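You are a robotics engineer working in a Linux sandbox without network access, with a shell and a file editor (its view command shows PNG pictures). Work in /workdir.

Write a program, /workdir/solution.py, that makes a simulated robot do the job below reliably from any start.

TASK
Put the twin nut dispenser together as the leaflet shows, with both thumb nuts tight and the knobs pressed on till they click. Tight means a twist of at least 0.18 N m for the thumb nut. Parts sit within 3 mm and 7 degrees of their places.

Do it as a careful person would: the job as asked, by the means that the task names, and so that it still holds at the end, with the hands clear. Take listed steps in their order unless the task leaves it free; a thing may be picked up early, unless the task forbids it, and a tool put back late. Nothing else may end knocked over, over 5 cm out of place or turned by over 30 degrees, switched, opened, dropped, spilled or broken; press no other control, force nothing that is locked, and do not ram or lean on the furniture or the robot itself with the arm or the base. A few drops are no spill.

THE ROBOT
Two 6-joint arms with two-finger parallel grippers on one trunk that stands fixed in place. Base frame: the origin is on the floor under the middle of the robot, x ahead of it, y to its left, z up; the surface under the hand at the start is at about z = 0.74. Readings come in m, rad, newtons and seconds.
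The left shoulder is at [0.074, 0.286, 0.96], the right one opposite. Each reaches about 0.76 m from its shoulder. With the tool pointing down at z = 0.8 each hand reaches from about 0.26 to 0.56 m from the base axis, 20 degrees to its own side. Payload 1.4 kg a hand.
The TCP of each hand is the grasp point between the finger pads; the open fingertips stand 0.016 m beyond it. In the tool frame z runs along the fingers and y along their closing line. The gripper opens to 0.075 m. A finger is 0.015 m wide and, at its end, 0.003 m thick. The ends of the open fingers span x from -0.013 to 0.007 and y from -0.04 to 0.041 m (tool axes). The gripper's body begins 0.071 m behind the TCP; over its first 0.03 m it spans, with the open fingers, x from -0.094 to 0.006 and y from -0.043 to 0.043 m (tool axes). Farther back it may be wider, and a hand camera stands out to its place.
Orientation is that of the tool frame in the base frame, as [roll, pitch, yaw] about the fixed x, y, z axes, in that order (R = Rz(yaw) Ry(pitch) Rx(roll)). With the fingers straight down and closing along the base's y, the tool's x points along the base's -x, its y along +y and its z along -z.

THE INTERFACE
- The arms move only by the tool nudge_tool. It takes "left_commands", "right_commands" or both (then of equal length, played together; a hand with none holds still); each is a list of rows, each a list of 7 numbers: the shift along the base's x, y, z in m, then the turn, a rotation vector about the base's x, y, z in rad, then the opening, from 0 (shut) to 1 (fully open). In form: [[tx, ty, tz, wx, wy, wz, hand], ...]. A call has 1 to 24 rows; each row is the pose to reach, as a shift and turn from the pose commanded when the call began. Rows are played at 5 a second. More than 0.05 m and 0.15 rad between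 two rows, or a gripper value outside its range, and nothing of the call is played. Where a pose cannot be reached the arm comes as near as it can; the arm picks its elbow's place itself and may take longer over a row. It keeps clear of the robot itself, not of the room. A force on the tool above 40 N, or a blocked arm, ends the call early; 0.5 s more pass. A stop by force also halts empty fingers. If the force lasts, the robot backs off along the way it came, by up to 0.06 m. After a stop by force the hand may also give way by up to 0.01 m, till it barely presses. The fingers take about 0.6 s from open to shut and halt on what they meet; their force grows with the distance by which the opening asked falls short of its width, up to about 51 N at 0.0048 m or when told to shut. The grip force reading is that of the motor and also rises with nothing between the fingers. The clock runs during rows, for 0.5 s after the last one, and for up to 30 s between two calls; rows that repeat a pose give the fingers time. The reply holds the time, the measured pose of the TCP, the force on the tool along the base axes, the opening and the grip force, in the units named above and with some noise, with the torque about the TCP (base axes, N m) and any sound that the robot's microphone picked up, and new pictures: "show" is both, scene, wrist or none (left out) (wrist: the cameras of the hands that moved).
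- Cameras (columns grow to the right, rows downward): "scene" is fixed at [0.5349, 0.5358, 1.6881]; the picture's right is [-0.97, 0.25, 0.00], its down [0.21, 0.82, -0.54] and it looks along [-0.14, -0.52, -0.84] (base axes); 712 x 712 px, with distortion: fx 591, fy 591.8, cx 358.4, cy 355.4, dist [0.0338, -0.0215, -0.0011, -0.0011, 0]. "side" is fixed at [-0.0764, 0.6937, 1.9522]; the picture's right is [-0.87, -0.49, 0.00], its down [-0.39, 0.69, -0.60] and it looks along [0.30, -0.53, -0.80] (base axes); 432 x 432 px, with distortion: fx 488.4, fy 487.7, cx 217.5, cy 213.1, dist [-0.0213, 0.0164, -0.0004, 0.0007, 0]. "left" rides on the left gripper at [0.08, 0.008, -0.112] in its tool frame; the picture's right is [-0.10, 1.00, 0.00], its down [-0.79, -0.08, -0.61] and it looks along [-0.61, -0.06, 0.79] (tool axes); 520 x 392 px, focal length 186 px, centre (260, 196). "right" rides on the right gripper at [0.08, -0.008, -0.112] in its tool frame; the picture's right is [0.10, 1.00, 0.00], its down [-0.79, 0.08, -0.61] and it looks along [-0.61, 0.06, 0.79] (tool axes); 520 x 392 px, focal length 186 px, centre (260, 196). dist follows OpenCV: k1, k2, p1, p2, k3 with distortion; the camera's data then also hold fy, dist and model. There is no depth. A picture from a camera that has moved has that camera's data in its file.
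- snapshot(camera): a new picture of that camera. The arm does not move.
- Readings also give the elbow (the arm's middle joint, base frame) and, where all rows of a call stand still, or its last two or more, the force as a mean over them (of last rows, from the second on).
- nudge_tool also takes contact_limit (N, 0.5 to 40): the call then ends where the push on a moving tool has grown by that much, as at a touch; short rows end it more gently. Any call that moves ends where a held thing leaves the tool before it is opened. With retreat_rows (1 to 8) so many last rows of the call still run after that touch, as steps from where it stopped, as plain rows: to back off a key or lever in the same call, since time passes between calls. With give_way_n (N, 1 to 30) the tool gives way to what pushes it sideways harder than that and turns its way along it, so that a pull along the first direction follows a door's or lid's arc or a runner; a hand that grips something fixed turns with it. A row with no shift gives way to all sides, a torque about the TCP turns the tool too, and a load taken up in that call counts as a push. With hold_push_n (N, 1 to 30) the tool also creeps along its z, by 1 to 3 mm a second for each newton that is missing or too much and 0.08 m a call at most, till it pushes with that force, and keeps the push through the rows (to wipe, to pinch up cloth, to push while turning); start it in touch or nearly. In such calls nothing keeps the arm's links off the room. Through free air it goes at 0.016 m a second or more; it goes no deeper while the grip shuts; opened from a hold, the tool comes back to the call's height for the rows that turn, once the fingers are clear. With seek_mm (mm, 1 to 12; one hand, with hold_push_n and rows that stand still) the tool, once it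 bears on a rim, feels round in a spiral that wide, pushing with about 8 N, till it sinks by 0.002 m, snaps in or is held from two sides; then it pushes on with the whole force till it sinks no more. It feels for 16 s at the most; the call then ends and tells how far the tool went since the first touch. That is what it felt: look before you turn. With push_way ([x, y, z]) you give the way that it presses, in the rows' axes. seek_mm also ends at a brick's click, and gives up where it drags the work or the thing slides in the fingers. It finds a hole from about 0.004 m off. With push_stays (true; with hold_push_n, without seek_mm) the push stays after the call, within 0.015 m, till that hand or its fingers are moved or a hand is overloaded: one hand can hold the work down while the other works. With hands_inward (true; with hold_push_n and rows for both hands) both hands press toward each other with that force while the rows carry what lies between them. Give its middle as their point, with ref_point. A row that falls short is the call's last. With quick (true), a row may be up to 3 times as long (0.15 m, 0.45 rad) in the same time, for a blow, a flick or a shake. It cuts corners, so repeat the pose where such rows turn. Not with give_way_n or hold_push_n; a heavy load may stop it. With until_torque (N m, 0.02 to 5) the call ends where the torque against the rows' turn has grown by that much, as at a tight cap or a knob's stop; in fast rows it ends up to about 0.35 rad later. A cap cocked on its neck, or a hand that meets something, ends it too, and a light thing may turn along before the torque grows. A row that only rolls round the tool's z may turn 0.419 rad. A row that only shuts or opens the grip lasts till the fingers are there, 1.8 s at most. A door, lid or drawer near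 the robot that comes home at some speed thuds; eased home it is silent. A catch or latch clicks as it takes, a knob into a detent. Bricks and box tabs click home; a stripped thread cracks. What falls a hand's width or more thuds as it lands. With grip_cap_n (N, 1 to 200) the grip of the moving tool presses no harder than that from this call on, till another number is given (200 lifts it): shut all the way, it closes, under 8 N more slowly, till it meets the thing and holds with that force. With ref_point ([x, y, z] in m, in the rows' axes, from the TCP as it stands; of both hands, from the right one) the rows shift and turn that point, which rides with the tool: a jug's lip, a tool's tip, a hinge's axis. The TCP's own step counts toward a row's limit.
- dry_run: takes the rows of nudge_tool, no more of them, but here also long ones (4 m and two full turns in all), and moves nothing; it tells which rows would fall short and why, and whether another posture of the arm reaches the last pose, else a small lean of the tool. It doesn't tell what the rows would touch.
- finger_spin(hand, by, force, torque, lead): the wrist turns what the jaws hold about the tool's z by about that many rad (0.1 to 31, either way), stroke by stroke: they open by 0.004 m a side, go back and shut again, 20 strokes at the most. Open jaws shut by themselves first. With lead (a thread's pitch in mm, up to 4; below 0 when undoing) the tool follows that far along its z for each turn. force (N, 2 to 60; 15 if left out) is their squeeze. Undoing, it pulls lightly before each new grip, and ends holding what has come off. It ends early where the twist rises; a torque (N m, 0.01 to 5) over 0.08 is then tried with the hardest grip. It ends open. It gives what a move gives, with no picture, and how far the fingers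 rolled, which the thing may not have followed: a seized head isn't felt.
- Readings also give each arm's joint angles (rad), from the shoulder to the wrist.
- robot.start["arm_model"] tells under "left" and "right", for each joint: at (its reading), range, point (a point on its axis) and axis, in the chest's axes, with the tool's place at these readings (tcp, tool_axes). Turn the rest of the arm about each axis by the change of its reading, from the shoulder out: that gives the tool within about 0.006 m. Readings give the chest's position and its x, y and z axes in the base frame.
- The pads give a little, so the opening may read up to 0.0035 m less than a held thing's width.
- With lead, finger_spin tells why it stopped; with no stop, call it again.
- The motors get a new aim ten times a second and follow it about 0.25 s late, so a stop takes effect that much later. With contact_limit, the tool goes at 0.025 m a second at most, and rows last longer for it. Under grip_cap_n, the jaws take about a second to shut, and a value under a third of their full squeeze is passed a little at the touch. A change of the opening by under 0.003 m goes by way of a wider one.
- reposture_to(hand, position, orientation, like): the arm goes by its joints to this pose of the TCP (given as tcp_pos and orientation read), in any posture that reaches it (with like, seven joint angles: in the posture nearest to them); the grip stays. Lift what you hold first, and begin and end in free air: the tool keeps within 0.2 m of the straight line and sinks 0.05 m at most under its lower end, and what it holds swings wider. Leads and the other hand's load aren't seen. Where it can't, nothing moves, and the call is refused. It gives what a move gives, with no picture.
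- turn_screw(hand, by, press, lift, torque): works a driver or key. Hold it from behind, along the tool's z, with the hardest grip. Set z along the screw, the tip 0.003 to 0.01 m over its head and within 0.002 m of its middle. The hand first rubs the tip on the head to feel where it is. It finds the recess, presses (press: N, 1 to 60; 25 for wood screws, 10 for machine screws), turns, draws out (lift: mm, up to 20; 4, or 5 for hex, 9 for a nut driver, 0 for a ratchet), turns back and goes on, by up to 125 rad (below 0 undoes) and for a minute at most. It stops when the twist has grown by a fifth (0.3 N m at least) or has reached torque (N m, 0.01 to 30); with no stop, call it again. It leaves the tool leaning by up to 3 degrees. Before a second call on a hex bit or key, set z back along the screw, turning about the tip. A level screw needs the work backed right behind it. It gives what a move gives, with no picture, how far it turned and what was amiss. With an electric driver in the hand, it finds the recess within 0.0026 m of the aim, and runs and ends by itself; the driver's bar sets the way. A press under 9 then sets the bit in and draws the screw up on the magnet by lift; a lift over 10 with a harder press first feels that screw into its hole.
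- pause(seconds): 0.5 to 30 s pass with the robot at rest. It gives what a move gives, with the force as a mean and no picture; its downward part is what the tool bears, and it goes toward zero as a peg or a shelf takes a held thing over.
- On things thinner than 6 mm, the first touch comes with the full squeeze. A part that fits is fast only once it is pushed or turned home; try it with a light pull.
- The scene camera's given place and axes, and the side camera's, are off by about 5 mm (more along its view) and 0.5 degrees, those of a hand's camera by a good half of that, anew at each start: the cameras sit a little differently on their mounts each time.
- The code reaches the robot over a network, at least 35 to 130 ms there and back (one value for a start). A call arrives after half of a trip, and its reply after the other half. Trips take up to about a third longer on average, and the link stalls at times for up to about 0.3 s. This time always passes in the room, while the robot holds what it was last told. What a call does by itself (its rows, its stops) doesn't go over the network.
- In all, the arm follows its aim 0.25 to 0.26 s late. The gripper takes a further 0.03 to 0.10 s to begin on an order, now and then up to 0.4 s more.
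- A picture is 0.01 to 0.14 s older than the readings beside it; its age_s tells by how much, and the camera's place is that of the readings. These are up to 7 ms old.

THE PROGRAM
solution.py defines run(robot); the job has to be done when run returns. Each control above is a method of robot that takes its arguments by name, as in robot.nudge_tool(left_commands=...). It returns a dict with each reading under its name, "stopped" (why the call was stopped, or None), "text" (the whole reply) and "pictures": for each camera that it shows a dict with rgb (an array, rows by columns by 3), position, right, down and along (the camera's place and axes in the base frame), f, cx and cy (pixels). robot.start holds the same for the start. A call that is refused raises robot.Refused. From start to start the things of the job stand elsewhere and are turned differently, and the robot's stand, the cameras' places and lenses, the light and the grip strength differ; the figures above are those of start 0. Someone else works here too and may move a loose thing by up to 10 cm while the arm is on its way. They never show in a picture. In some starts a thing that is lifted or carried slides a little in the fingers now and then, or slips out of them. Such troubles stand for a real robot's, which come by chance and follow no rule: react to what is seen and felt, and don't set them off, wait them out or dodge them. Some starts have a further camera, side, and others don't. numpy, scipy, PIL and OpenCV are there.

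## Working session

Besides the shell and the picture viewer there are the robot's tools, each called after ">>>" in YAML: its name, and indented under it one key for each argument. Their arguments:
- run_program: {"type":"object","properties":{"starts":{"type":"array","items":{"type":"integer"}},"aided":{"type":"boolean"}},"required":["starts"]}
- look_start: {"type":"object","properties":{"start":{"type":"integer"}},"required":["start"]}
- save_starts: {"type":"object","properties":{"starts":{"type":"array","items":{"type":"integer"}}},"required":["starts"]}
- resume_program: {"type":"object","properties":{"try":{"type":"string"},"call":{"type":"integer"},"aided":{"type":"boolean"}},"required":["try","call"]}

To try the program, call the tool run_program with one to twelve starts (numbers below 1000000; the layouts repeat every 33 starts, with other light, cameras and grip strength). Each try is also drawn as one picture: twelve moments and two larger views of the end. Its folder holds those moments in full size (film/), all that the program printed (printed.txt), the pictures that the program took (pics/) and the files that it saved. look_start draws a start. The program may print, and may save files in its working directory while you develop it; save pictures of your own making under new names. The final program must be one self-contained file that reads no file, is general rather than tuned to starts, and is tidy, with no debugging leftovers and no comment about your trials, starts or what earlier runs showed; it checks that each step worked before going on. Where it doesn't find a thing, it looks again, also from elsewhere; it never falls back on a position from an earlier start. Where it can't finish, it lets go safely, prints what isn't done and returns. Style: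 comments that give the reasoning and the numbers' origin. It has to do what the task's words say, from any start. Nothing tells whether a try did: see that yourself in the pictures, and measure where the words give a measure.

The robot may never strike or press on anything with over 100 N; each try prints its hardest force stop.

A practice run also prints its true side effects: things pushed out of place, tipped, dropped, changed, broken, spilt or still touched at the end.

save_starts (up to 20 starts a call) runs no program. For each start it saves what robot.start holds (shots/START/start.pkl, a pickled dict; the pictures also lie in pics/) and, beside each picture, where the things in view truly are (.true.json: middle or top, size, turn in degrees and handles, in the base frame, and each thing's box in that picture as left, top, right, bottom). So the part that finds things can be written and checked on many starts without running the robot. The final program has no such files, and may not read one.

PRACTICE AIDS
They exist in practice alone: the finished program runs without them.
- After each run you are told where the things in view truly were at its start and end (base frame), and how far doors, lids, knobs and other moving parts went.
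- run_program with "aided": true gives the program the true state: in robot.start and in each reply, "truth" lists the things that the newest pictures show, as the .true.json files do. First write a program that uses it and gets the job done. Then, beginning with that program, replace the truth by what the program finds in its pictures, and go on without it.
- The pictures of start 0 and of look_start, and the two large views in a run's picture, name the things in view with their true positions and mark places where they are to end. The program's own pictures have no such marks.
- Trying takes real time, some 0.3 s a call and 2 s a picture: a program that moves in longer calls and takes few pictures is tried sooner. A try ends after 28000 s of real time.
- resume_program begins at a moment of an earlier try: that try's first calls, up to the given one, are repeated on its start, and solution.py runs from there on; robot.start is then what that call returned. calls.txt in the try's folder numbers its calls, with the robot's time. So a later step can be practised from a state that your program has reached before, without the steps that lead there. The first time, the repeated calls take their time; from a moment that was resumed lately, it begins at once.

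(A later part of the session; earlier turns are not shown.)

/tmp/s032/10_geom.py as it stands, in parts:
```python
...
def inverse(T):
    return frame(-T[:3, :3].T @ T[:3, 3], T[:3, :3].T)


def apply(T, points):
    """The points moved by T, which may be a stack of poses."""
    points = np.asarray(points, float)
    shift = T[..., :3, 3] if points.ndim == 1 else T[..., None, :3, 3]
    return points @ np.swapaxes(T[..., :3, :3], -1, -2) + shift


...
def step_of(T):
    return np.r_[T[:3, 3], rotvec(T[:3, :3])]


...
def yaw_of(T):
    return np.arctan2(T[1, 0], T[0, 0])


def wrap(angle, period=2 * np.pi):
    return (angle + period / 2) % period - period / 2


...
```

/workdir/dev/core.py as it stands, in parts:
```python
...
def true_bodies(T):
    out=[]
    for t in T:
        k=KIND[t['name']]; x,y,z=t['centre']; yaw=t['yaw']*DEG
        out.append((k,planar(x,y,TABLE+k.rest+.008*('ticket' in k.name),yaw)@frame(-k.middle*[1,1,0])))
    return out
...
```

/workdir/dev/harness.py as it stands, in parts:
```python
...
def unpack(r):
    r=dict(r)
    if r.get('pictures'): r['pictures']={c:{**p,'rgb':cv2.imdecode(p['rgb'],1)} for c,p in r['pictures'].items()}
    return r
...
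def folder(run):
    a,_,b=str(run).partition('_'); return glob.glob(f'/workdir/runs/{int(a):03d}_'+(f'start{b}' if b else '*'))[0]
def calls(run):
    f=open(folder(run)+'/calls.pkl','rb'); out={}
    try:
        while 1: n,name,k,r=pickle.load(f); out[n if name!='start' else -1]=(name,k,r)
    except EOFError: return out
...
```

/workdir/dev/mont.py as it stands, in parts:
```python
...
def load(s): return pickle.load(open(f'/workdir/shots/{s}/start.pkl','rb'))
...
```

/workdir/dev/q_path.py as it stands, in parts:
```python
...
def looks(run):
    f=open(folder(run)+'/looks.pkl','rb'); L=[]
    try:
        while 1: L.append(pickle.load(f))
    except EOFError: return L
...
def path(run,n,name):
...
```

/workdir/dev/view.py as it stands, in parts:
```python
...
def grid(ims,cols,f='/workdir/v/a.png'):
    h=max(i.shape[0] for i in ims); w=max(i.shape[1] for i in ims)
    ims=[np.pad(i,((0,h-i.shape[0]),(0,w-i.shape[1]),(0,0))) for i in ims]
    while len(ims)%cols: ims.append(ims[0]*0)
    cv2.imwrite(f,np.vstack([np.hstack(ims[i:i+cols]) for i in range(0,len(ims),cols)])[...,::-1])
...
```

```bash
cd /workdir/runs; awk '/== knob/{f=1} f' 041_start260/log.txt | head -95 | cut -c1-140
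```

```text
== knob call 258 t 615.5 cpu 74
  pick knob left tilt -18 w 28.5 at [0.438 0.547 0.749] trust 0.99
    260 look knob 0.97  e-t(abs) [-1.6 10.5 -0.0]
    264 look knob 1.00  e-t [-1.1 -1.7 1.0] tilt 1
    width 28.7 in hand [0.9 -0.1 0.2 -0.3 -0.1 -0.2]
    266 look knob 0.85 wheel -1.00 off [-0.3 -4.6 34.1 -3.7 0.8 1.5] e-t [0.8 -0.3 0.3] tilt 89
    268 look knob 0.88 wheel -1.00 off [-0.6 0.3 18.4 -0.8 -0.1 -0.1] e-t [0.2 -0.5 0.1] tilt 92
    270 steer 2 from 1.8 [-0.5 0.3 16.9 -0.7 -0.8 -2.5]
    271 enter True [2.1 0.3 7.1 0.6 -0.2 -4.5]
    273 push [-0.6 0.6 -3.3 0.2 0.2 -0.2] [-1.3, 0.4, -1.2]
    274 push [-0.3 0.3 -3.2 0.1 0.1 -0.2] [-0.8, 0.5, -1.0]
    275 push [-2.9 -1.1 -3.3 2.5 1.1 1.1] [-2.7, 2.3, 6.0]
    276 push [1.1 4.7 -6.7 -2.0 -0.3 -1.2] [0.3, -0.6, -3.7]
  HEARD 277 snap
    277 push [0.4 -1.6 -3.9 -0.2 2.5 -0.5] [-1.2, 1.9, 1.7]
    277 press True [0.4 -1.6 -3.9 -0.2 2.5 -0.5] [-1.2, 1.9, 1.7]
    leave
    279 look knob 0.99 off [0.3 -1.6 1.1 2.6 -2.1 0.1] e-t [0.4 -5.3 -1.4] tilt 90
== knob call 279 t 660.1 cpu 80
  pick knob left tilt 18 w 28.5 at [0.551 0.491 0.749] trust 0.81
    280 look knob 0.95  
    283 steer 2 from 5.8 [-0.1 -0.4 -1.4 -0.2 -0.2 0.2]
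    286 look knob 0.90  
    width 28.1 in hand [1.3 -0.2 -0.2 0.1 1.0 -0.1]
  put down [0.355 0.125 0.740]
    287 look knob 0.90  
    290 look knob 1.00  
== knob call 290 t 687.0 cpu 85
  pick knob right tilt 42 w 28.5 at [0.347 0.123 0.749] trust 0.85
    292 look knob 0.98  
    296 look knob 0.88  
    width 27.4 in hand [3.2 0.2 -0.0 0.1 1.3 0.3]
    297 look knob 0.90 wheel 0.91 off [3.4 -3.6 28.8 -2.0 0.1 -0.6] 
    299 steer 1 from 3.1 [1.7 0.1 19.0 0.3 0.5 -1.0]
    300 look knob 0.92 wheel 0.92 off [2.8 -0.2 18.3 -0.2 0.3 -1.2] 
    302 steer 2 from 3.0 [0.3 1.0 17.8 0.3 1.1 -1.5]
    303 enter True [-0.6 0.8 8.1 1.3 0.6 -0.8]
    304 RUB from [4.3 2.8 5.4 1.0 0.0 -0.1] rounds 3 False [0.8 -2.2 3.5 -0.5 0.5 0.7]
    307 press False [0.8 -2.2 3.5 -0.5 0.5 0.7] [-2.0, -0.1, -1.4]
    308 look knob 0.83 wheel 0.82 off [-8.6 1.9 26.5 0.2 1.1 3.6] 
    310 look knob 0.92 wheel 0.85 off [5.4 -5.3 23.5 2.2 1.3 4.1] 
    314 steer 4 from 9.2 [0.9 -1.0 18.0 4.8 1.1 5.3]
    315 look knob 0.93 wheel 0.85 off [0.7 -2.5 19.2 5.5 1.0 5.0] 
    317 steer 2 from 3.0 [0.7 -1.4 17.2 6.1 0.7 5.3]
    318 RUB from [1.2 1.8 14.7 7.8 -0.3 6.1] rounds 1 True [-0.5 -2.8 10.7 6.1 -0.2 6.4]
    319 enter True [-0.5 -2.8 10.7 6.1 -0.2 6.4]
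    320 RUB from [3.8 4.1 6.2 1.4 -0.3 -0.1] rounds 3 True [0.4 -2.0 1.3 -0.3 0.1 0.7]
    324 push [-3.2 -2.1 -5.5 -0.3 0.4 0.6] [-8.2, -7.3, 3.4]
    325 push [-6.3 -0.5 -4.9 0.0 0.3 0.9] [-3.1, -3.8, 2.7]
    326 push [-8.1 -0.9 -5.9 2.4 0.4 0.6] [-0.9, 4.7, -0.4]
    327 push [-8.8 -0.2 -4.5 -2.8 0.5 1.8] [-4.2, -6.0, 2.0]
    328 push [-8.0 -0.9 -6.4 -0.6 3.3 0.8] [-0.6, 5.1, -1.6]
    329 push [-9.2 -0.4 -4.4 -0.1 -2.2 1.4] [-1.0, 1.6, 2.2]
    330 push [-8.7 -1.5 -6.7 -0.5 0.4 0.6] [-3.1, 0.9, -0.7]
    330 press False [-8.7 -1.5 -6.7 -0.5 0.4 0.6] [-3.1, 0.9, -0.7]
    331 look knob 0.92 wheel 0.87 off [-15.3 -1.5 24.5 0.2 0.6 -0.0] 
    333 steer 1 from 4.0 [0.4 1.5 17.1 0.6 0.1 0.4]
    334 look knob 0.97 wheel 0.67 off [2.6 3.6 18.3 0.8 0.4 -0.3] 
    336 steer 2 from 3.2 [0.5 1.7 17.4 0.1 1.3 -0.7]
    337 RUB from [0.8 3.4 11.5 1.3 0.3 0.2] rounds 1 True [1.1 -0.6 7.9 -0.1 0.2 0.1]
    338 enter True [1.1 -0.6 7.9 -0.1 0.2 0.1]
    339 RUB from [2.7 3.5 8.1 1.2 -0.3 0.3] rounds 3 False [3.5 -1.0 6.9 -0.2 -0.4 0.3]
    342 press False [3.5 -1.0 6.9 -0.2 -0.4 0.3] [-1.7, 3.2, -1.9]
    343 look knob 0.95 wheel 0.80 off [-1.3 -0.9 23.7 -1.2 -0.8 0.2] 
    345 look knob 0.91 wheel 0.80 off [1.2 0.6 23.3 0.6 -0.7 -1.2] 
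    347 steer 2 from 6.6 [-0.2 0.5 16.1 1.0 -1.0 -0.5]
    348 look knob 0.92 wheel 0.80 off [0.2 0.6 16.4 0.6 -1.2 -1.0] 
    349 RUB from [1.1 3.5 14.8 1.9 -2.3 -0.1] rounds 1 True [-0.7 -0.9 11.7 0.4 -2.3 0.5]
    350 enter True [-0.7 -0.9 11.7 0.4 -2.3 0.5]
    352 push [-1.7 2.3 -1.6 1.1 0.1 0.4] [-2.4, -4.4, 1.5]
    353 push [-2.7 1.4 -3.4 0.7 0.1 0.5] [-3.3, -3.3, 1.9]
    354 push [-6.8 2.0 -4.0 3.3 0.1 1.0] [-0.2, 6.1, -2.0]
    355 push [-8.3 2.0 -2.6 -1.8 0.6 1.4] [-4.5, -4.2, 2.2]
    356 push [-6.8 1.2 -4.0 0.0 3.2 0.9] [-0.8, 5.8, -0.9]
    357 push [-8.7 1.1 -2.9 0.6 -2.3 1.7] [-3.3, 1.3, 1.9]
    358 push [-7.9 0.1 -4.7 0.2 0.3 1.0] [-4.6, -0.5, -0.1]
    358 press False [-7.9 0.1 -4.7 0.2 0.3 1.0] [-4.6, -0.5, -0.1]
    359 look knob 0.92 wheel 0.78 off [-10.2 -2.4 24.7 0.5 3.3 -7.7] 
    361 steer 1 from 2.2 [1.6 -3.3 17.9 -0.0 0.9 -1.1]
    362 look knob 0.88 wheel 0.65 off [5.5 5.1 17.5 -2.6 -0.2 2.3] 
    364 steer 2 from 9.6 [0.6 -2.6 16.7 -5.1 0.4 3.7]
    365 look knob 0.85 wheel 0.86 off [0.1 -1.1 15.1 -5.8 0.5 4.9] 
    366 steer 1 from 2.6 [0.7 -2.3 16.5 -6.3 0.5 5.0]
    367 RUB from [0.3 -0.8 12.0 -5.4 -0.1 5.8] rounds 1 True [-1.9 -6.0 8.9 -6.9 -0.0 6.2]
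    368 enter True [-1.9 -6.0 8.9 -6.9 -0.0 6.2]
    369 RUB from [-0.5 5.2 6.2 0.9 -0.1 -0.0] rounds 1 True [-9.0 -7.5 -5.1 -2.9 0.7 1.1]
    371 push [-5.6 -3.4 -6.0 -1.1 0.5 0.5] [-2.2, -1.4, -2.1]
    372 push [-5.8 -3.0 -6.1 -0.9 0.5 0.6] [-1.6, -0.5, -2.5]
    373 push [-9.0 -2.0 -6.2 2.0 0.4 1.2] [-0.9, 4.6, -1.5]
    374 push [-10.7 -1.8 -5.2 -3.3 1.0 1.5] [-3.9, -5.4, 2.8]
    375 push [-9.5 -2.5 -7.0 -0.8 3.6 1.2] [-1.2, 4.5, -1.3]
    376 push [-11.1 -1.3 -4.7 -0.4 -2.1 1.6] [-2.3, -0.9, 2.3]
    377 push [-9.9 -2.6 -6.6 -0.4 0.9 1.2] [-5.1, -2.5, 0.0]
    377 press False [-9.9 -2.6 -6.6 -0.4 0.9 1.2] [-5.1, -2.5, 0.0]
    378 look knob 0.89 wheel 0.65 off [-13.2 -6.9 21.4 -1.7 0.3 3.0] 
```

```bash
cd /workdir/dev; cat pv.py; python3 pv.py 3 041_260:297,300,308,331,334,343; ls ../runs/041_start260 | grep -v "^v" | tr '\n' ' ' | cut -c1-600; tail -22 ../runs/041_start260/log.txt | grep "end " | grep -i "wheel\|knob"
```

```text
from harness import *
ims=[]; cols=int(sys.argv[1])
for a in sys.argv[2:]:
    run,ns=a.split(':')
    for n in ns.split(','):
        cam='scene' if n.endswith('s') else None; n=int(n.rstrip('s')); F=[]
        while not F: F=[f for f in sorted(glob.glob(folder(run)+'/v%03d_*.jpg'%n)) if ('scene' in f)==bool(cam) and 'side' not in f]; n+=1
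        im=cv2.imread(F[0])[...,::-1]; ims.append(cv2.resize(im,(560,422) if not cam else (422,422),interpolation=cv2.INTER_AREA))
grid(ims,cols)
calls.pkl calls.txt ck_1082.2_0.2207_0.3528_518.pkl ck_1237.8_0.2207_0.3549_616.pkl ck_1409.2_0.2207_0.3445_719.pkl ck_143.8_0.4591_0.2215_052.pkl ck_1558.3_0.2207_0.3567_816.pkl ck_167.1_0.4580_0.2213_066.pkl ck_1707.1_0.2207_0.3536_913.pkl ck_1868.8_0.2207_0.3403_1013.pkl ck_194.1_0.4476_0.2214_081.pkl ck_2075.0_0.3042_0.2136_1117.pkl ck_2300.2_0.3023_0.2128_1232.pkl ck_319.2_0.4622_0.2204_124.pkl ck_344.3_0.4313_0.2203_138.pkl ck_40.2_0.2249_0.3862_011.pkl ck_469.2_0.4505_0.2200_181.pkl ck_499.0_0.4486_0.2199_197.pkl ck_526.2_0.4587_0.2199_212.pkl ck_589.8_0.4515_0.2198_246.pkl ck_615.5_0.4
  end wheel housing [-48.6 -1.1 106.0] yaw 2 tilt 0
  end paddle wheel [46.9 -8.1 124.0] yaw -1 tilt 90
  end wheel housing [47.5 -1.1 106.0] yaw 178 tilt 0
  end paddle wheel [-48.2 -8.1 124.0] yaw 3 tilt 90
  end wheel knob [-46.6 -39.1 124.0] yaw 3 tilt 90
```

View /workdir/v/a.png

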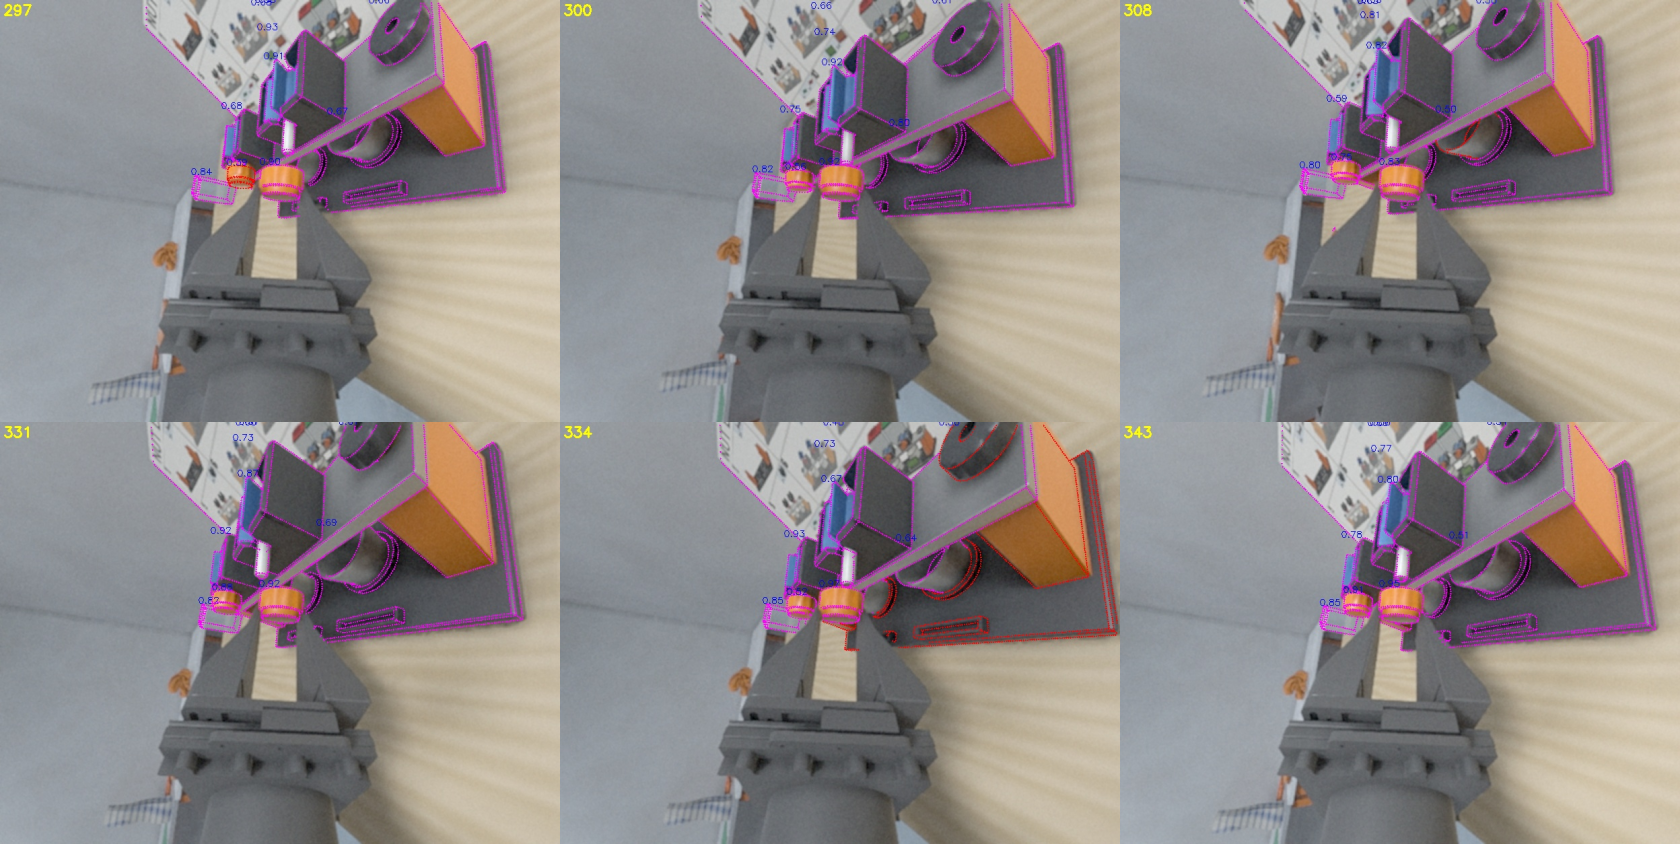

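```bash
cd /workdir/runs; awk '/== knob/{f=1} f' 041_start260/log.txt | grep "pick\|put down\|width" | cut -c1-100 | tail -32; cd ../dev; python3 - <<'EOF'
from harness import *
import pickle
F=open(folder('041_260')+'/looks.pkl','rb')
while True:
    try: n,cam,T,arms,B=pickle.load(F)
    except EOFError: break
    if n in (268,300,315,334,365,430,530,630,730,1130,1140,1250,1260) or n in(431,432,433,531,532):
        print(n,cam,[(a[0],a[1].round(2)) for a in arms if a[0]==cam])
EOF
```

```text
    width 28.1 in hand [1.3 -0.2 -0.2 0.1 1.0 -0.1]
  put down [0.355 0.125 0.740]
  pick knob right tilt 42 w 28.5 at [0.347 0.123 0.749] trust 0.85
    width 27.4 in hand [3.2 0.2 -0.0 0.1 1.3 0.3]
  put down [0.355 0.125 0.740]
  pick knob right tilt 48 w 28.5 at [0.356 0.127 0.749] trust 0.80
    width 29.0 in hand [3.6 0.1 -1.2 0.3 2.8 -0.0]
  put down [0.355 0.125 0.740]
  pick knob right tilt 36 w 28.5 at [0.356 0.128 0.749] trust 0.83
    width 28.1 in hand [1.6 0.1 -0.7 -0.1 0.3 0.2]
  put down [0.355 0.125 0.740]
  pick knob right tilt 30 w 28.5 at [0.355 0.125 0.749] trust 0.82
    width 27.7 in hand [0.5 0.0 0.4 -0.1 0.5 0.2]
  put down [0.355 0.125 0.740]
  pick knob right tilt 42 w 28.5 at [0.357 0.126 0.749] trust 0.81
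    width 27.7 in hand [2.6 -0.0 0.1 0.4 2.1 0.1]
  put down [0.355 0.125 0.740]
  pick knob right tilt 48 w 28.5 at [0.357 0.126 0.749] trust 0.83
    width 29.0 in hand [4.7 0.2 -1.0 0.2 3.4 -0.1]
  put down [0.355 0.125 0.740]
  pick knob right tilt 36 w 28.5 at [0.355 0.125 0.749] trust 0.83
    width 28.7 in hand [-3.4 0.2 0.4 -0.6 -0.4 0.4]
  put down [0.355 0.125 0.740]
  pick knob left tilt 24 w 28.5 at [0.357 0.125 0.749] trust 0.83
    width 28.1 in hand [1.3 -0.3 -1.0 0.2 1.1 -0.2]
  put down [0.310 0.350 0.740]
  pick knob left tilt 30 w 28.5 at [0.308 0.351 0.749] trust 0.85
    width 27.7 in hand [-1.6 -0.0 -0.5 0.4 -0.5 -0.3]
  put down [0.310 0.350 0.740]
  pick knob left tilt 30 w 28.5 at [0.308 0.349 0.749] trust 0.85
    width 27.7 in hand [0.5 -0.2 -0.6 -0.2 0.8 -0.0]
  put down [0.310 0.350 0.740]
268 left [('left', array([-0.71,  0.45,  2.83, -1.42,  0.63,  0.54]))]
300 right [('right', array([ 1.26,  1.12,  1.22, -0.37,  2.14, -1.7 ]))]
315 right [('right', array([ 1.24,  1.13,  1.24, -0.41,  2.08, -1.73]))]
334 right [('right', array([ 1.27,  1.23,  1.12, -0.47,  2.19, -1.73]))]
365 right [('right', array([ 1.27,  1.23,  1.02, -0.22,  2.28, -1.78]))]
531 right [('right', array([ 1.26,  1.12,  1.21, -0.53,  2.19, -1.33]))]
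```

```bash
cd /workdir/runs; grep -n "pick knob left" 041_start260/log.txt; awk '/== knob call 1117/{f=1} f' 041_start260/log.txt | head -48 | cut -c1-120; cd ../dev; python3 - <<'EOF'
from harness import *
import glob
F=sorted(glob.glob(folder('041_260')+'/pics/*'))
print(len(F),F[100:104])
ims=[]
for n in (260,264,280,286,292,296,266,300):
    f=[x for x in F if x.endswith('.png') and int(os.path.basename(x).split('_')[0])==n and 'scene' not in x and 'side' not in x]
    if f: im=cv2.imread(f[0])[...,::-1]; ims.append(cv2.resize(im[110:260,190:340],(420,420),interpolation=cv2.INTER_CUBIC))
grid(ims,4)
EOF
```

```text
164:  pick knob left tilt -18 w 28.5 at [0.438 0.547 0.749] trust 0.99
182:  pick knob left tilt 18 w 28.5 at [0.551 0.491 0.749] trust 0.81
804:  pick knob left tilt 24 w 28.5 at [0.357 0.125 0.749] trust 0.83
887:  pick knob left tilt 30 w 28.5 at [0.308 0.351 0.749] trust 0.85
975:  pick knob left tilt 30 w 28.5 at [0.308 0.349 0.749] trust 0.85
== knob call 1117 t 2075.0 cpu 214
  pick knob left tilt 30 w 28.5 at [0.308 0.351 0.749] trust 0.85
    1118 look knob 0.98  
    1122 look knob 0.81  
    width 27.7 in hand [-1.6 -0.0 -0.5 0.4 -0.5 -0.3]
    1124 look knob 0.87 wheel 0.08 off [1.8 1.3 32.3 -0.4 -0.6 0.4] 
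    1127 steer 2 from 2.5 [-1.9 -0.5 18.3 0.3 -0.2 1.0]
    1128 look knob 0.89 wheel 0.06 off [-2.6 -1.1 18.3 -0.2 -0.4 1.0] 
    1133 steer 5 from 3.5 [0.3 -0.6 17.8 -0.1 0.4 -1.7]
    1134 enter True [1.5 1.2 7.0 -2.6 0.6 -3.3]
    1136 push [5.0 -0.3 -4.0 -0.0 -1.0 0.7] [-1.0, -1.0, -2.2]
    1137 push [3.8 -4.5 -4.2 -1.1 -0.8 1.0] [1.4, -0.3, -2.2]
    1138 push [8.0 -5.4 -5.5 1.5 -1.7 1.8] [-1.9, 0.1, 2.7]
    1139 push [12.1 -3.7 -5.4 -4.3 -2.3 1.8] [0.3, 1.0, -3.7]
    1140 push [49.2 -10.2 -7.7 -2.0 -8.3 9.2] [-0.7, -0.9, 0.5]
    1141 push [11.2 -3.8 -4.4 -1.0 -5.3 2.0] [-0.2, -1.4, -2.8]
    1142 push [17.0 -6.2 -5.3 -1.7 -3.4 3.3] [0.4, 1.9, 1.5]
    1142 press False [17.0 -6.2 -5.3 -1.7 -3.4 3.3] [0.4, 1.9, 1.5]
    1143 look knob 0.90 wheel 0.10 off [19.4 -5.4 25.5 -1.4 -4.5 3.7] 
    1146 steer 2 from 2.6 [-1.2 -2.2 17.7 -0.5 -0.7 2.1]
    1147 look knob 0.84 wheel 0.06 off [-1.4 -2.4 18.0 -0.7 -0.8 2.2] 
    1153 steer 6 from 2.5 [0.7 -3.4 17.5 -0.9 -1.6 3.7]
    1154 enter True [15.1 -2.2 6.8 -2.5 -4.1 6.8]
    1156 push [6.4 -1.3 -3.9 -0.1 -1.5 1.4] [-0.1, 0.4, -1.1]
    1157 push [5.8 -3.5 -4.7 -0.8 -1.3 1.3] [-0.4, 0.2, -2.7]
    1158 push [10.8 -6.9 -6.1 1.3 -2.3 2.4] [-2.6, -0.2, 3.8]
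    1159 push [9.3 -4.1 -5.3 -4.1 -1.7 1.4] [0.1, 0.5, -3.2]
    1160 push [60.4 -11.8 -8.8 -2.6 -10.9 11.6] [0.3, -0.2, 2.0]
    1161 push [7.3 -3.5 -5.3 -1.1 -4.7 1.4] [0.4, -1.3, -1.8]
    1162 push [17.7 -5.7 -5.3 -1.6 -3.8 3.5] [-0.1, 1.1, 2.6]
    1162 press False [17.7 -5.7 -5.3 -1.6 -3.8 3.5] [-0.1, 1.1, 2.6]
    1163 look knob 0.92 wheel 0.16 off [19.0 -5.7 25.4 -1.8 -4.0 3.7] 
    1165 steer 1 from 2.4 [-0.5 1.3 17.5 0.1 0.3 -0.4]
    1166 look knob 0.87 wheel 0.15 off [-0.8 -0.0 17.4 -0.5 0.1 0.1] 
    1169 steer 3 from 1.3 [-0.2 0.5 17.9 -0.2 -0.3 0.7]
    1170 enter True [1.9 1.5 6.9 -3.0 0.2 -1.3]
    1172 push [7.0 -1.0 -4.1 -0.2 -1.6 1.4] [-0.1, 0.8, -1.1]
    1173 push [6.6 -2.0 -4.2 -0.4 -1.5 1.4] [0.4, -1.5, -3.5]
    1174 push [14.6 -5.6 -6.6 1.4 -3.2 3.3] [-2.0, -0.5, 1.4]
    1175 push [8.8 -3.3 -5.5 -4.1 -1.5 1.8] [0.9, 0.8, -2.8]
    1176 push [66.3 -11.6 -8.8 -2.7 -12.4 12.7] [0.2, -0.6, 1.1]
    1177 push [10.6 -3.4 -5.2 -1.2 -5.2 2.2] [-0.1, -0.7, -3.1]
    1178 push [16.9 -6.1 -5.6 -1.9 -4.0 3.6] [-0.4, 1.9, 2.1]
    1178 press False [16.9 -6.1 -5.6 -1.9 -4.0 3.6] [-0.4, 1.9, 2.1]
    1179 look knob 0.89 wheel 0.17 off [18.6 -5.0 25.1 -2.0 -4.0 4.3] 
    1181 steer 1 from 2.9 [-1.7 -0.8 18.5 -0.3 0.7 -0.7]
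    1182 look knob 0.87 wheel 0.16 off [-1.8 -1.9 18.5 -0.9 0.7 -0.2] 
    1184 steer 2 from 2.5 [0.2 -0.6 16.6 -0.9 -0.3 1.0]
578 ['/workdir/runs/041_start260/pics/1009_right.json', '/workdir/runs/041_start260/pics/1009_right.png', '/workdir/runs/041_start260/pics/1012_right.json', '/workdir/runs/041_start260/pics/1012_right.png']
```

View /workdir/v/a.png

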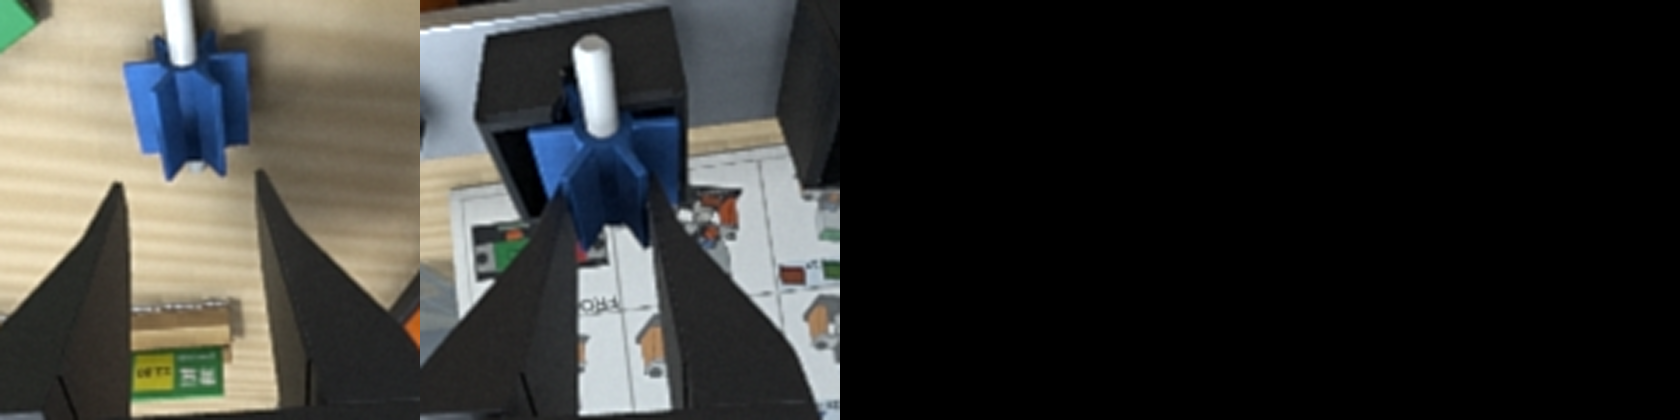

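```bash
cd /workdir/dev; sed -n 1,60p harness.py | cut -c1-220
```

```text
import sys; sys.path.insert(0,'/workdir/dev')
import core, copyreg, traceback
from core import *
def _kind(n): return getattr(core,n)
KN={id(v):k for k,v in vars(core).items() if isinstance(v,Kind)}
copyreg.pickle(Kind,lambda k:(_kind,(KN[id(k)],)) if id(k) in KN else (copyreg._reconstructor,(Kind,object,None),k.__dict__))
def say(*a):
    with open('log.txt','a') as f: print(*a,file=f)
def pack(r):
    r=dict(r)
    if r.get('pictures'): r['pictures']={c:{**p,'rgb':cv2.imencode('.png',np.ascontiguousarray(p['rgb']))[1]} for c,p in r['pictures'].items()}
    return r
def unpack(r):
    r=dict(r)
    if r.get('pictures'): r['pictures']={c:{**p,'rgb':cv2.imdecode(p['rgb'],1)} for c,p in r['pictures'].items()}
    return r
class Logged:
    def __init__(s,robot): s.r=robot; s.start=robot.start; s.Refused=robot.Refused; s.n=0; s.f=open('calls.pkl','wb'); s.truth={}; s.t=0; s.note('start',{},robot.start)
    def note(s,name,k,r):
        pickle.dump((s.n,name,k,pack(r)),s.f); s.f.flush()
        if 'time_s' in r: s.last=r; s.t=r['time_s']; s.nl=s.n
        if r.get('truth'): s.truth=r['truth']
        if r.get('stopped'): say('  STOP',s.n,r['stopped'])
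        if r.get('heard'): say('  HEARD',s.n,r['heard'])
    def __getattr__(s,name):
        def f(**k):
            t0=time.time(); r=getattr(s.r,name)(**k); r['wall']=time.time()-t0; s.n+=1; s.note(name,k,r); return r
        return f
def folder(run):
    a,_,b=str(run).partition('_'); return glob.glob(f'/workdir/runs/{int(a):03d}_'+(f'start{b}' if b else '*'))[0]
def calls(run):
    f=open(folder(run)+'/calls.pkl','rb'); out={}
    try:
        while 1: n,name,k,r=pickle.load(f); out[n if name!='start' else -1]=(name,k,r)
    except EOFError: return out
def key(r): return '%.1f_%.4f_%.4f'%(r['time_s'],r['left_tcp_pos'][0],r['right_tcp_pos'][0])
def checkpoint(job,name=''):
    d={k:v for k,v in vars(job).items() if k not in('robot','view','reply','pictures')}
    pickle.dump((job.robot.nl,d),open('ck_%s_%03d.pkl'%(key(job.robot.last),job.robot.nl),'wb')); say('==',name,'call',job.robot.nl,'t',job.robot.t,'cpu %.0f'%time.process_time())
def restore(job,robot):
    val=lambda k:np.array(list(map(float,k.split('_')[:3])))*[.01,1,1]
    f=min(sorted(glob.glob('/workdir/runs/*/ck_*.pkl'))[::-1],key=lambda f:norm(val(f.split('ck_')[1])-val(key(robot.start)))); print('restore',f,key(robot.start))
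    robot.n,d=pickle.load(open(f,'rb')); vars(job).update(d); job.reply=robot.start; job.pictures={}; job.robot=robot; job.world.read(robot.start)
def things(robot):
    t=robot.truth
    return t['things'] if isinstance(t,dict) else t
def ckpt(run,n):
    return pickle.load(open(glob.glob(folder(run)+f'/ck_*_{n:03d}.pkl')[0],'rb'))[1]
ALLG={k:G+RESCUES.get(k,[])+RAKE_GRIPS*(k is HOPPER) for k,G in GRIPS.items()}
def _grip(n,i): return ALLG[getattr(core,n)][i]
GN={id(g):(KN[id(k)],i) for k,G in ALLG.items() for i,g in enumerate(G)}
copyreg.pickle(Grip,lambda g:(_grip,GN[id(g)]) if id(g) in GN else (copyreg._reconstructor,(Grip,object,None),g.__dict__))
```

```bash
cd /workdir/dev; python3 - <<'EOF'
from harness import *
C=calls('041_260'); ims=[]
for n in (260,280,286,292,266,300,1118,1124):
    r=unpack(C[n][2]); p=[v for k,v in r['pictures'].items() if k in('left','right')][0]
    ims.append(cv2.resize(p['rgb'][90:240,185:335],(400,400),interpolation=cv2.INTER_CUBIC))
grid(ims,4)
for n in (1134,1139,1140,1141): print(n,C[n][2]['left_joint angles'])
EOF
```

```text
1134 [-0.447, 0.358, 0.0, 2.918, -1.358, 0.391, -1.504]
1139 [-0.41, 0.433, 0.0, 2.899, -1.428, 0.452, -1.386]
1140 [-0.443, 0.614, 0.0, 2.878, -1.51, 0.382, -1.297]
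1141 [-0.449, 0.351, 0.0, 2.838, -1.162, 0.358, -1.477]
```

View /workdir/v/a.png

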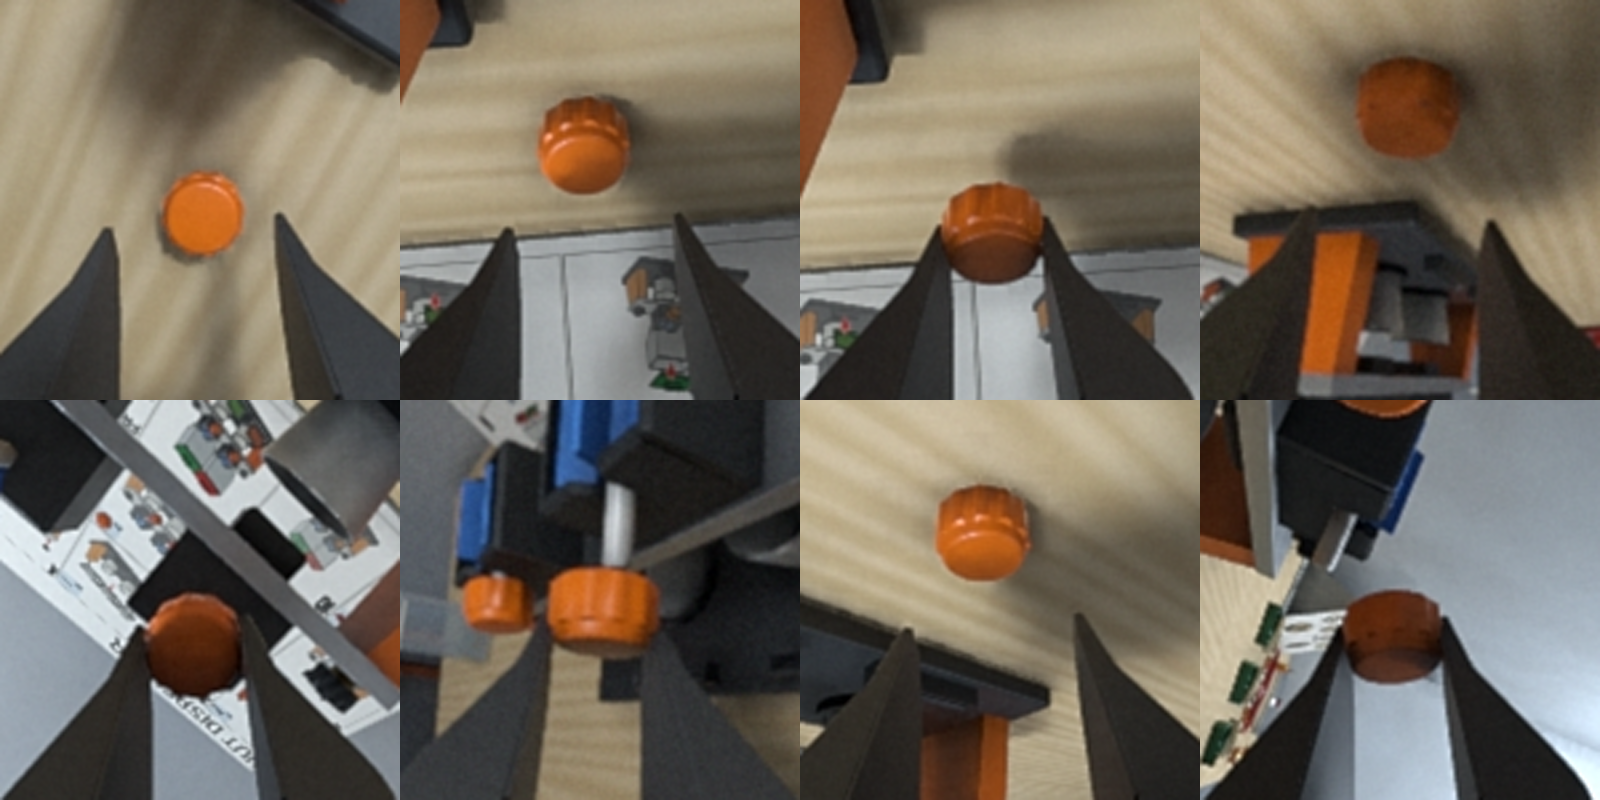

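```bash
cd /workdir/dev; python3 - <<'EOF'
from harness import *
ims=[cv2.imread(folder('041_260')+'/v%03d_%s.jpg'%a)[...,::-1] for a in ((1124,'left'),(348,'right'))]
grid(ims,2)
EOF
```

```text
(no output)
```

View /workdir/v/a.png

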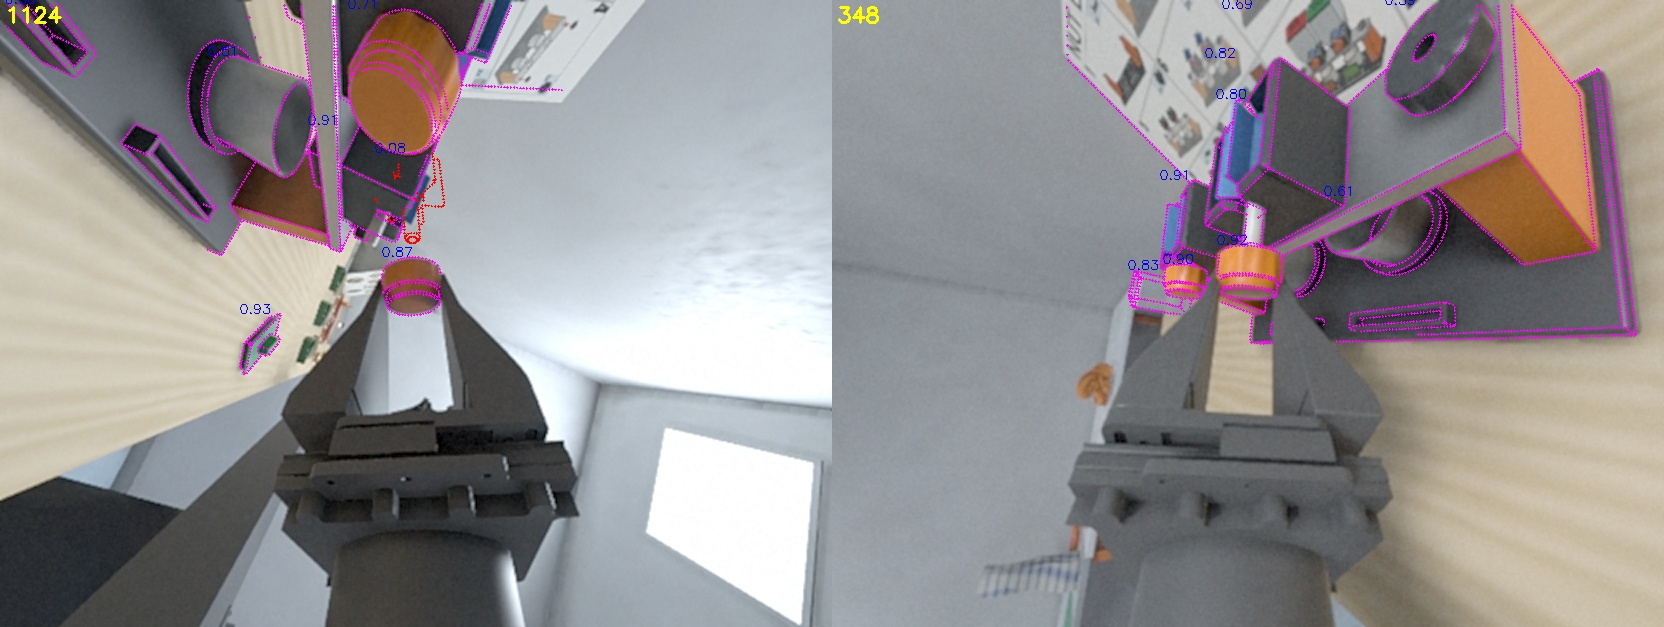

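```bash
cd /workdir/dev; python3 - <<'EOF'
from ex import *
import pickle
C=calls('041_260')
F=open(folder('041_260')+'/looks.pkl','rb'); k=0
while True:
    try: n,cam,T,arms,B=pickle.load(F)
    except EOFError: break
    if 255<n<480 and cam!='scene':
        S=[b[1] for b in B if b[0]=='stand'][0]; W=[(inverse(S)@b[1],b[3]) for b in B if b[0]=='paddle wheel']; W=max(W,key=lambda w:w[0][0,3])
        H=max([inverse(S)@b[1] for b in B if b[0]=='housing'],key=lambda w:w[0,3])
        tr=C[n][2].get('truth'); s=''
        if tr:
            tr=tr['things'] if isinstance(tr,dict) else tr
            ts=[t for t in tr if t['name']=='dispenser stand']
            if ts:
                TS=true_bodies(ts)[0][1]
                for t in tr:
                    p=apply(inverse(TS),t['centre'])*1e3
                    if t['name'] in('paddle wheel','wheel housing') and p[0]>0: s+=' %s %s y%.0f t%s'%(t['name'][:3],f(p),wrap((t['turn']*DEG-yaw_of(TS)))/DEG if 'turn' in t else 0,t['tilt'])
        print(n,cam[0],'W',f(step_of(inverse(at(48,0,124.2))@W[0])*U),'%.2f'%(W[1] or -1),'H',f(H[:3,3]*1e3),s)
EOF
```

```text
256 l W [-0.5 -1.4 0.1 -0.3 -14.7 -0.1] 0.86 H [47.6 -0.8 74.9]  pad [47.0 -10.1 124.0] y0 t90 whe [47.5 -1.1 106.0] y0 t0
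258 l W [-0.5 -1.4 0.1 -0.3 -14.8 -0.2] 0.86 H [47.6 -0.8 74.9]  pad [47.0 -10.1 124.0] y0 t90 whe [47.5 -1.1 106.0] y0 t0
260 l W [-0.5 -1.4 0.1 -0.3 -14.8 -0.2] -1.00 H [47.6 -0.8 74.9]  pad [47.0 -10.1 124.0] y0 t90 whe [47.5 -1.1 106.0] y0 t0
264 l W [-0.5 -1.4 0.1 -0.3 -14.8 -0.2] -1.00 H [47.6 -0.8 74.8]  pad [47.0 -10.1 124.0] y0 t90 whe [47.5 -1.1 106.0] y0 t0
266 l W [-0.5 -1.4 0.1 -0.3 -14.8 -0.1] 0.92 H [47.6 -0.8 74.8]  pad [47.0 -10.1 124.0] y0 t90 whe [47.5 -1.1 106.0] y0 t0
268 l W [-0.5 -1.4 0.0 -0.3 -14.8 -0.1] 0.85 H [47.6 -0.8 74.8]  pad [47.0 -10.1 124.0] y0 t90 whe [47.5 -1.1 106.0] y0 t0
279 l W [-0.5 -1.4 0.0 -0.3 -14.8 -0.1] 0.91 H [47.6 -0.8 74.8]  pad [47.0 -10.1 124.0] y0 t90 whe [47.5 -1.1 106.0] y0 t0
280 l W [-0.5 -1.4 0.0 -0.3 -14.7 -0.0] -1.00 H [47.6 -0.9 74.8]  pad [47.0 -10.1 124.0] y0 t90 whe [47.5 -1.1 106.0] y0 t0
286 l W [-0.5 -1.4 0.0 -0.3 -14.7 -0.0] -1.00 H [47.6 -0.9 74.8]  pad [47.0 -10.1 124.0] y0 t90 whe [47.5 -1.1 106.0] y0 t0
287 l W [-0.5 -1.4 0.0 -0.3 -14.7 -0.0] -1.00 H [47.6 -0.9 74.8]  pad [47.0 -10.1 124.0] y0 t90 whe [47.5 -1.1 106.0] y0 t0
290 l W [-0.5 -1.4 0.0 -0.3 -14.7 -0.0] -1.00 H [47.6 -0.8 74.8]  pad [47.0 -10.1 124.0] y0 t90 whe [47.5 -1.1 106.0] y0 t0
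292 r W [-0.5 -1.4 0.1 -0.4 -14.7 -0.0] -1.00 H [47.6 -0.8 74.8]  pad [47.0 -10.1 124.0] y0 t90 whe [47.5 -1.1 106.0] y0 t0
296 r W [-0.5 -1.4 0.1 -0.4 -14.7 -0.0] -1.00 H [47.6 -0.9 74.8]  pad [47.0 -10.1 124.0] y0 t90 whe [47.5 -1.1 106.0] y0 t0
297 r W [-0.6 -1.5 0.1 -0.3 -14.5 0.0] 0.91 H [47.6 -0.9 74.8]  pad [47.0 -10.1 124.0] y0 t90 whe [47.5 -1.1 106.0] y0 t0
300 r W [-0.7 -1.6 0.2 -0.2 -14.5 0.1] 0.92 H [47.6 -0.9 74.8]  pad [47.0 -10.1 124.0] y0 t90 whe [47.5 -1.1 106.0] y0 t0
308 r W [-0.8 -0.9 0.5 -0.1 -11.7 0.1] 0.82 H [47.6 -0.9 74.9]  pad [46.8 -6.1 124.0] y0 t90 whe [47.5 -0.1 106.0] y0 t0
310 r W [-3.6 2.6 -1.1 2.3 -6.9 -2.1] 0.85 H [47.6 -0.9 74.9]  pad [46.8 -6.1 124.0] y0 t90 whe [47.5 -0.1 106.0] y0 t0
315 r W [-4.8 3.4 -1.5 2.6 -6.9 -2.8] 0.85 H [47.6 -0.9 74.9]  pad [46.8 -6.1 124.0] y0 t90 whe [47.5 -0.1 106.0] y0 t0
331 r W [-6.1 2.5 -1.0 2.7 -7.7 -3.0] 0.87 H [47.6 -0.9 74.9]  pad [48.0 -10.1 124.0] y0 t90 whe [47.5 -0.1 106.0] y0 t0
334 r W [-5.3 2.0 -1.2 3.0 -8.0 -2.6] 0.67 H [47.6 -0.9 74.9]  pad [48.0 -10.1 124.0] y0 t90 whe [47.5 -0.1 106.0] y0 t0
343 r W [-4.9 3.1 -1.2 1.9 -8.0 -2.2] 0.80 H [47.6 -0.9 74.9]  pad [47.8 -6.1 124.0] y0 t90 whe [47.5 -0.1 106.0] y0 t0
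345 r W [-4.4 5.9 -1.8 1.8 -8.2 -2.7] 0.80 H [47.6 -1.0 75.0]  pad [47.8 -6.1 124.0] y0 t90 whe [47.5 -0.1 106.0] y0 t0
348 r W [-5.0 5.6 -1.9 1.5 -8.5 -2.4] 0.80 H [47.6 -1.0 75.0]  pad [47.8 -6.1 124.0] y0 t90 whe [47.5 -0.1 106.0] y0 t0
359 r W [-10.3 6.6 -2.5 3.8 -17.5 -2.0] 0.78 H [47.6 -1.0 75.0]  pad [48.0 -10.1 124.0] y0 t90 whe [47.5 -0.1 106.0] y0 t0
362 r W [-5.0 4.3 -2.9 2.0 -13.5 0.1] 0.65 H [47.6 -1.0 75.0]  pad [47.9 -9.1 124.0] y0 t90 whe [47.5 -0.1 106.0] y0 t0
365 r W [-4.3 3.8 -2.2 1.8 -12.3 0.9] 0.86 H [47.6 -1.0 75.0]  pad [47.8 -7.1 124.0] y0 t90 whe [47.5 -0.1 106.0] y0 t0
378 r W [-6.4 3.1 -2.0 1.0 -10.7 0.9] 0.65 H [47.5 -1.1 75.0]  pad [47.0 -11.1 124.0] y0 t90 whe [47.6 -2.1 106.0] y0 t0
382 r W [-6.4 2.7 -1.9 1.3 -11.4 0.2] 0.97 H [47.5 -1.1 75.0]  pad [47.0 -11.1 124.0] y0 t90 whe [47.6 -2.1 106.0] y0 t0
399 r W [-6.8 3.0 -2.4 1.5 -10.5 0.2] 0.92 H [47.5 -1.1 75.1]  pad [48.0 -11.1 124.0] y0 t90 whe [47.5 -1.1 106.0] y0 t0
401 r W [-6.8 3.0 -2.4 1.5 -10.5 0.2] -1.00 H [47.5 -1.1 75.1]  pad [48.0 -11.1 124.0] y0 t90 whe [47.5 -1.1 106.0] y0 t0
404 r W [-6.8 3.0 -2.4 1.5 -10.5 0.2] -1.00 H [47.5 -1.1 75.1]  pad [48.0 -11.1 124.0] y0 t90 whe [47.5 -1.1 106.0] y0 t0
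405 r W [-6.8 3.0 -2.3 1.5 -10.5 0.2] -1.00 H [47.5 -1.1 75.1]  pad [48.0 -11.1 124.0] y0 t90 whe [47.5 -1.1 106.0] y0 t0
409 r W [-6.8 3.0 -2.3 1.5 -10.5 0.2] -1.00 H [47.5 -1.1 75.1]  pad [48.0 -11.1 124.0] y0 t90 whe [47.5 -1.1 106.0] y0 t0
410 r W [-7.3 3.2 -2.4 1.7 -10.1 -0.3] 0.83 H [47.5 -1.1 75.1]  pad [48.0 -11.1 124.0] y0 t90 whe [47.5 -1.1 106.0] y0 t0
413 r W [-7.0 2.8 -2.3 1.8 -9.8 -0.3] 0.85 H [47.5 -1.1 75.1]  pad [48.0 -11.1 124.0] y0 t90 whe [47.5 -1.1 106.0] y0 t0
424 r W [-7.5 2.1 -2.0 0.8 -9.5 -0.8] 0.86 H [47.5 -1.1 75.1]  pad [48.0 -11.1 124.0] y0 t90 whe [47.5 -1.1 106.0] y0 t0
427 r W [-6.8 2.0 -2.6 2.5 -8.2 -2.3] 0.79 H [47.5 -1.1 75.1]  pad [48.0 -11.1 124.0] y0 t90 whe [47.5 -1.1 106.0] y0 t0
441 r W [-7.9 2.3 -2.3 1.9 -8.8 -2.7] 0.81 H [47.5 -1.1 75.1]  pad [47.0 -11.1 124.0] y0 t90 whe [47.5 -1.1 106.0] y0 t0
444 r W [-7.1 1.6 -2.3 2.0 -8.9 -2.1] 0.70 H [47.5 -1.1 75.1]  pad [47.0 -11.1 124.0] y0 t90 whe [47.5 -1.1 106.0] y0 t0
456 r W [-4.3 -1.7 1.9 4.3 -18.7 1.5] 0.57 H [47.5 -1.1 75.1]  pad [48.0 -11.1 124.0] y0 t90 whe [47.5 -1.1 106.0] y0 t0
459 r W [-4.3 -1.7 1.9 4.3 -18.7 1.5] 0.13 H [47.5 -1.2 75.2]  pad [48.0 -11.1 124.0] y0 t90 whe [47.5 -1.1 106.0] y0 t0
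465 r W [-4.4 -1.7 1.9 4.3 -18.7 1.5] 0.45 H [47.5 -1.1 75.2]  pad [46.8 -7.1 124.0] y0 t90 whe [46.5 -1.2 106.0] y0 t0
468 r W [-4.4 -1.7 1.8 4.3 -18.7 1.5] 0.39 H [47.5 -1.1 75.2]  pad [46.8 -7.1 124.0] y0 t90 whe [46.5 -1.2 106.0] y0 t0
```

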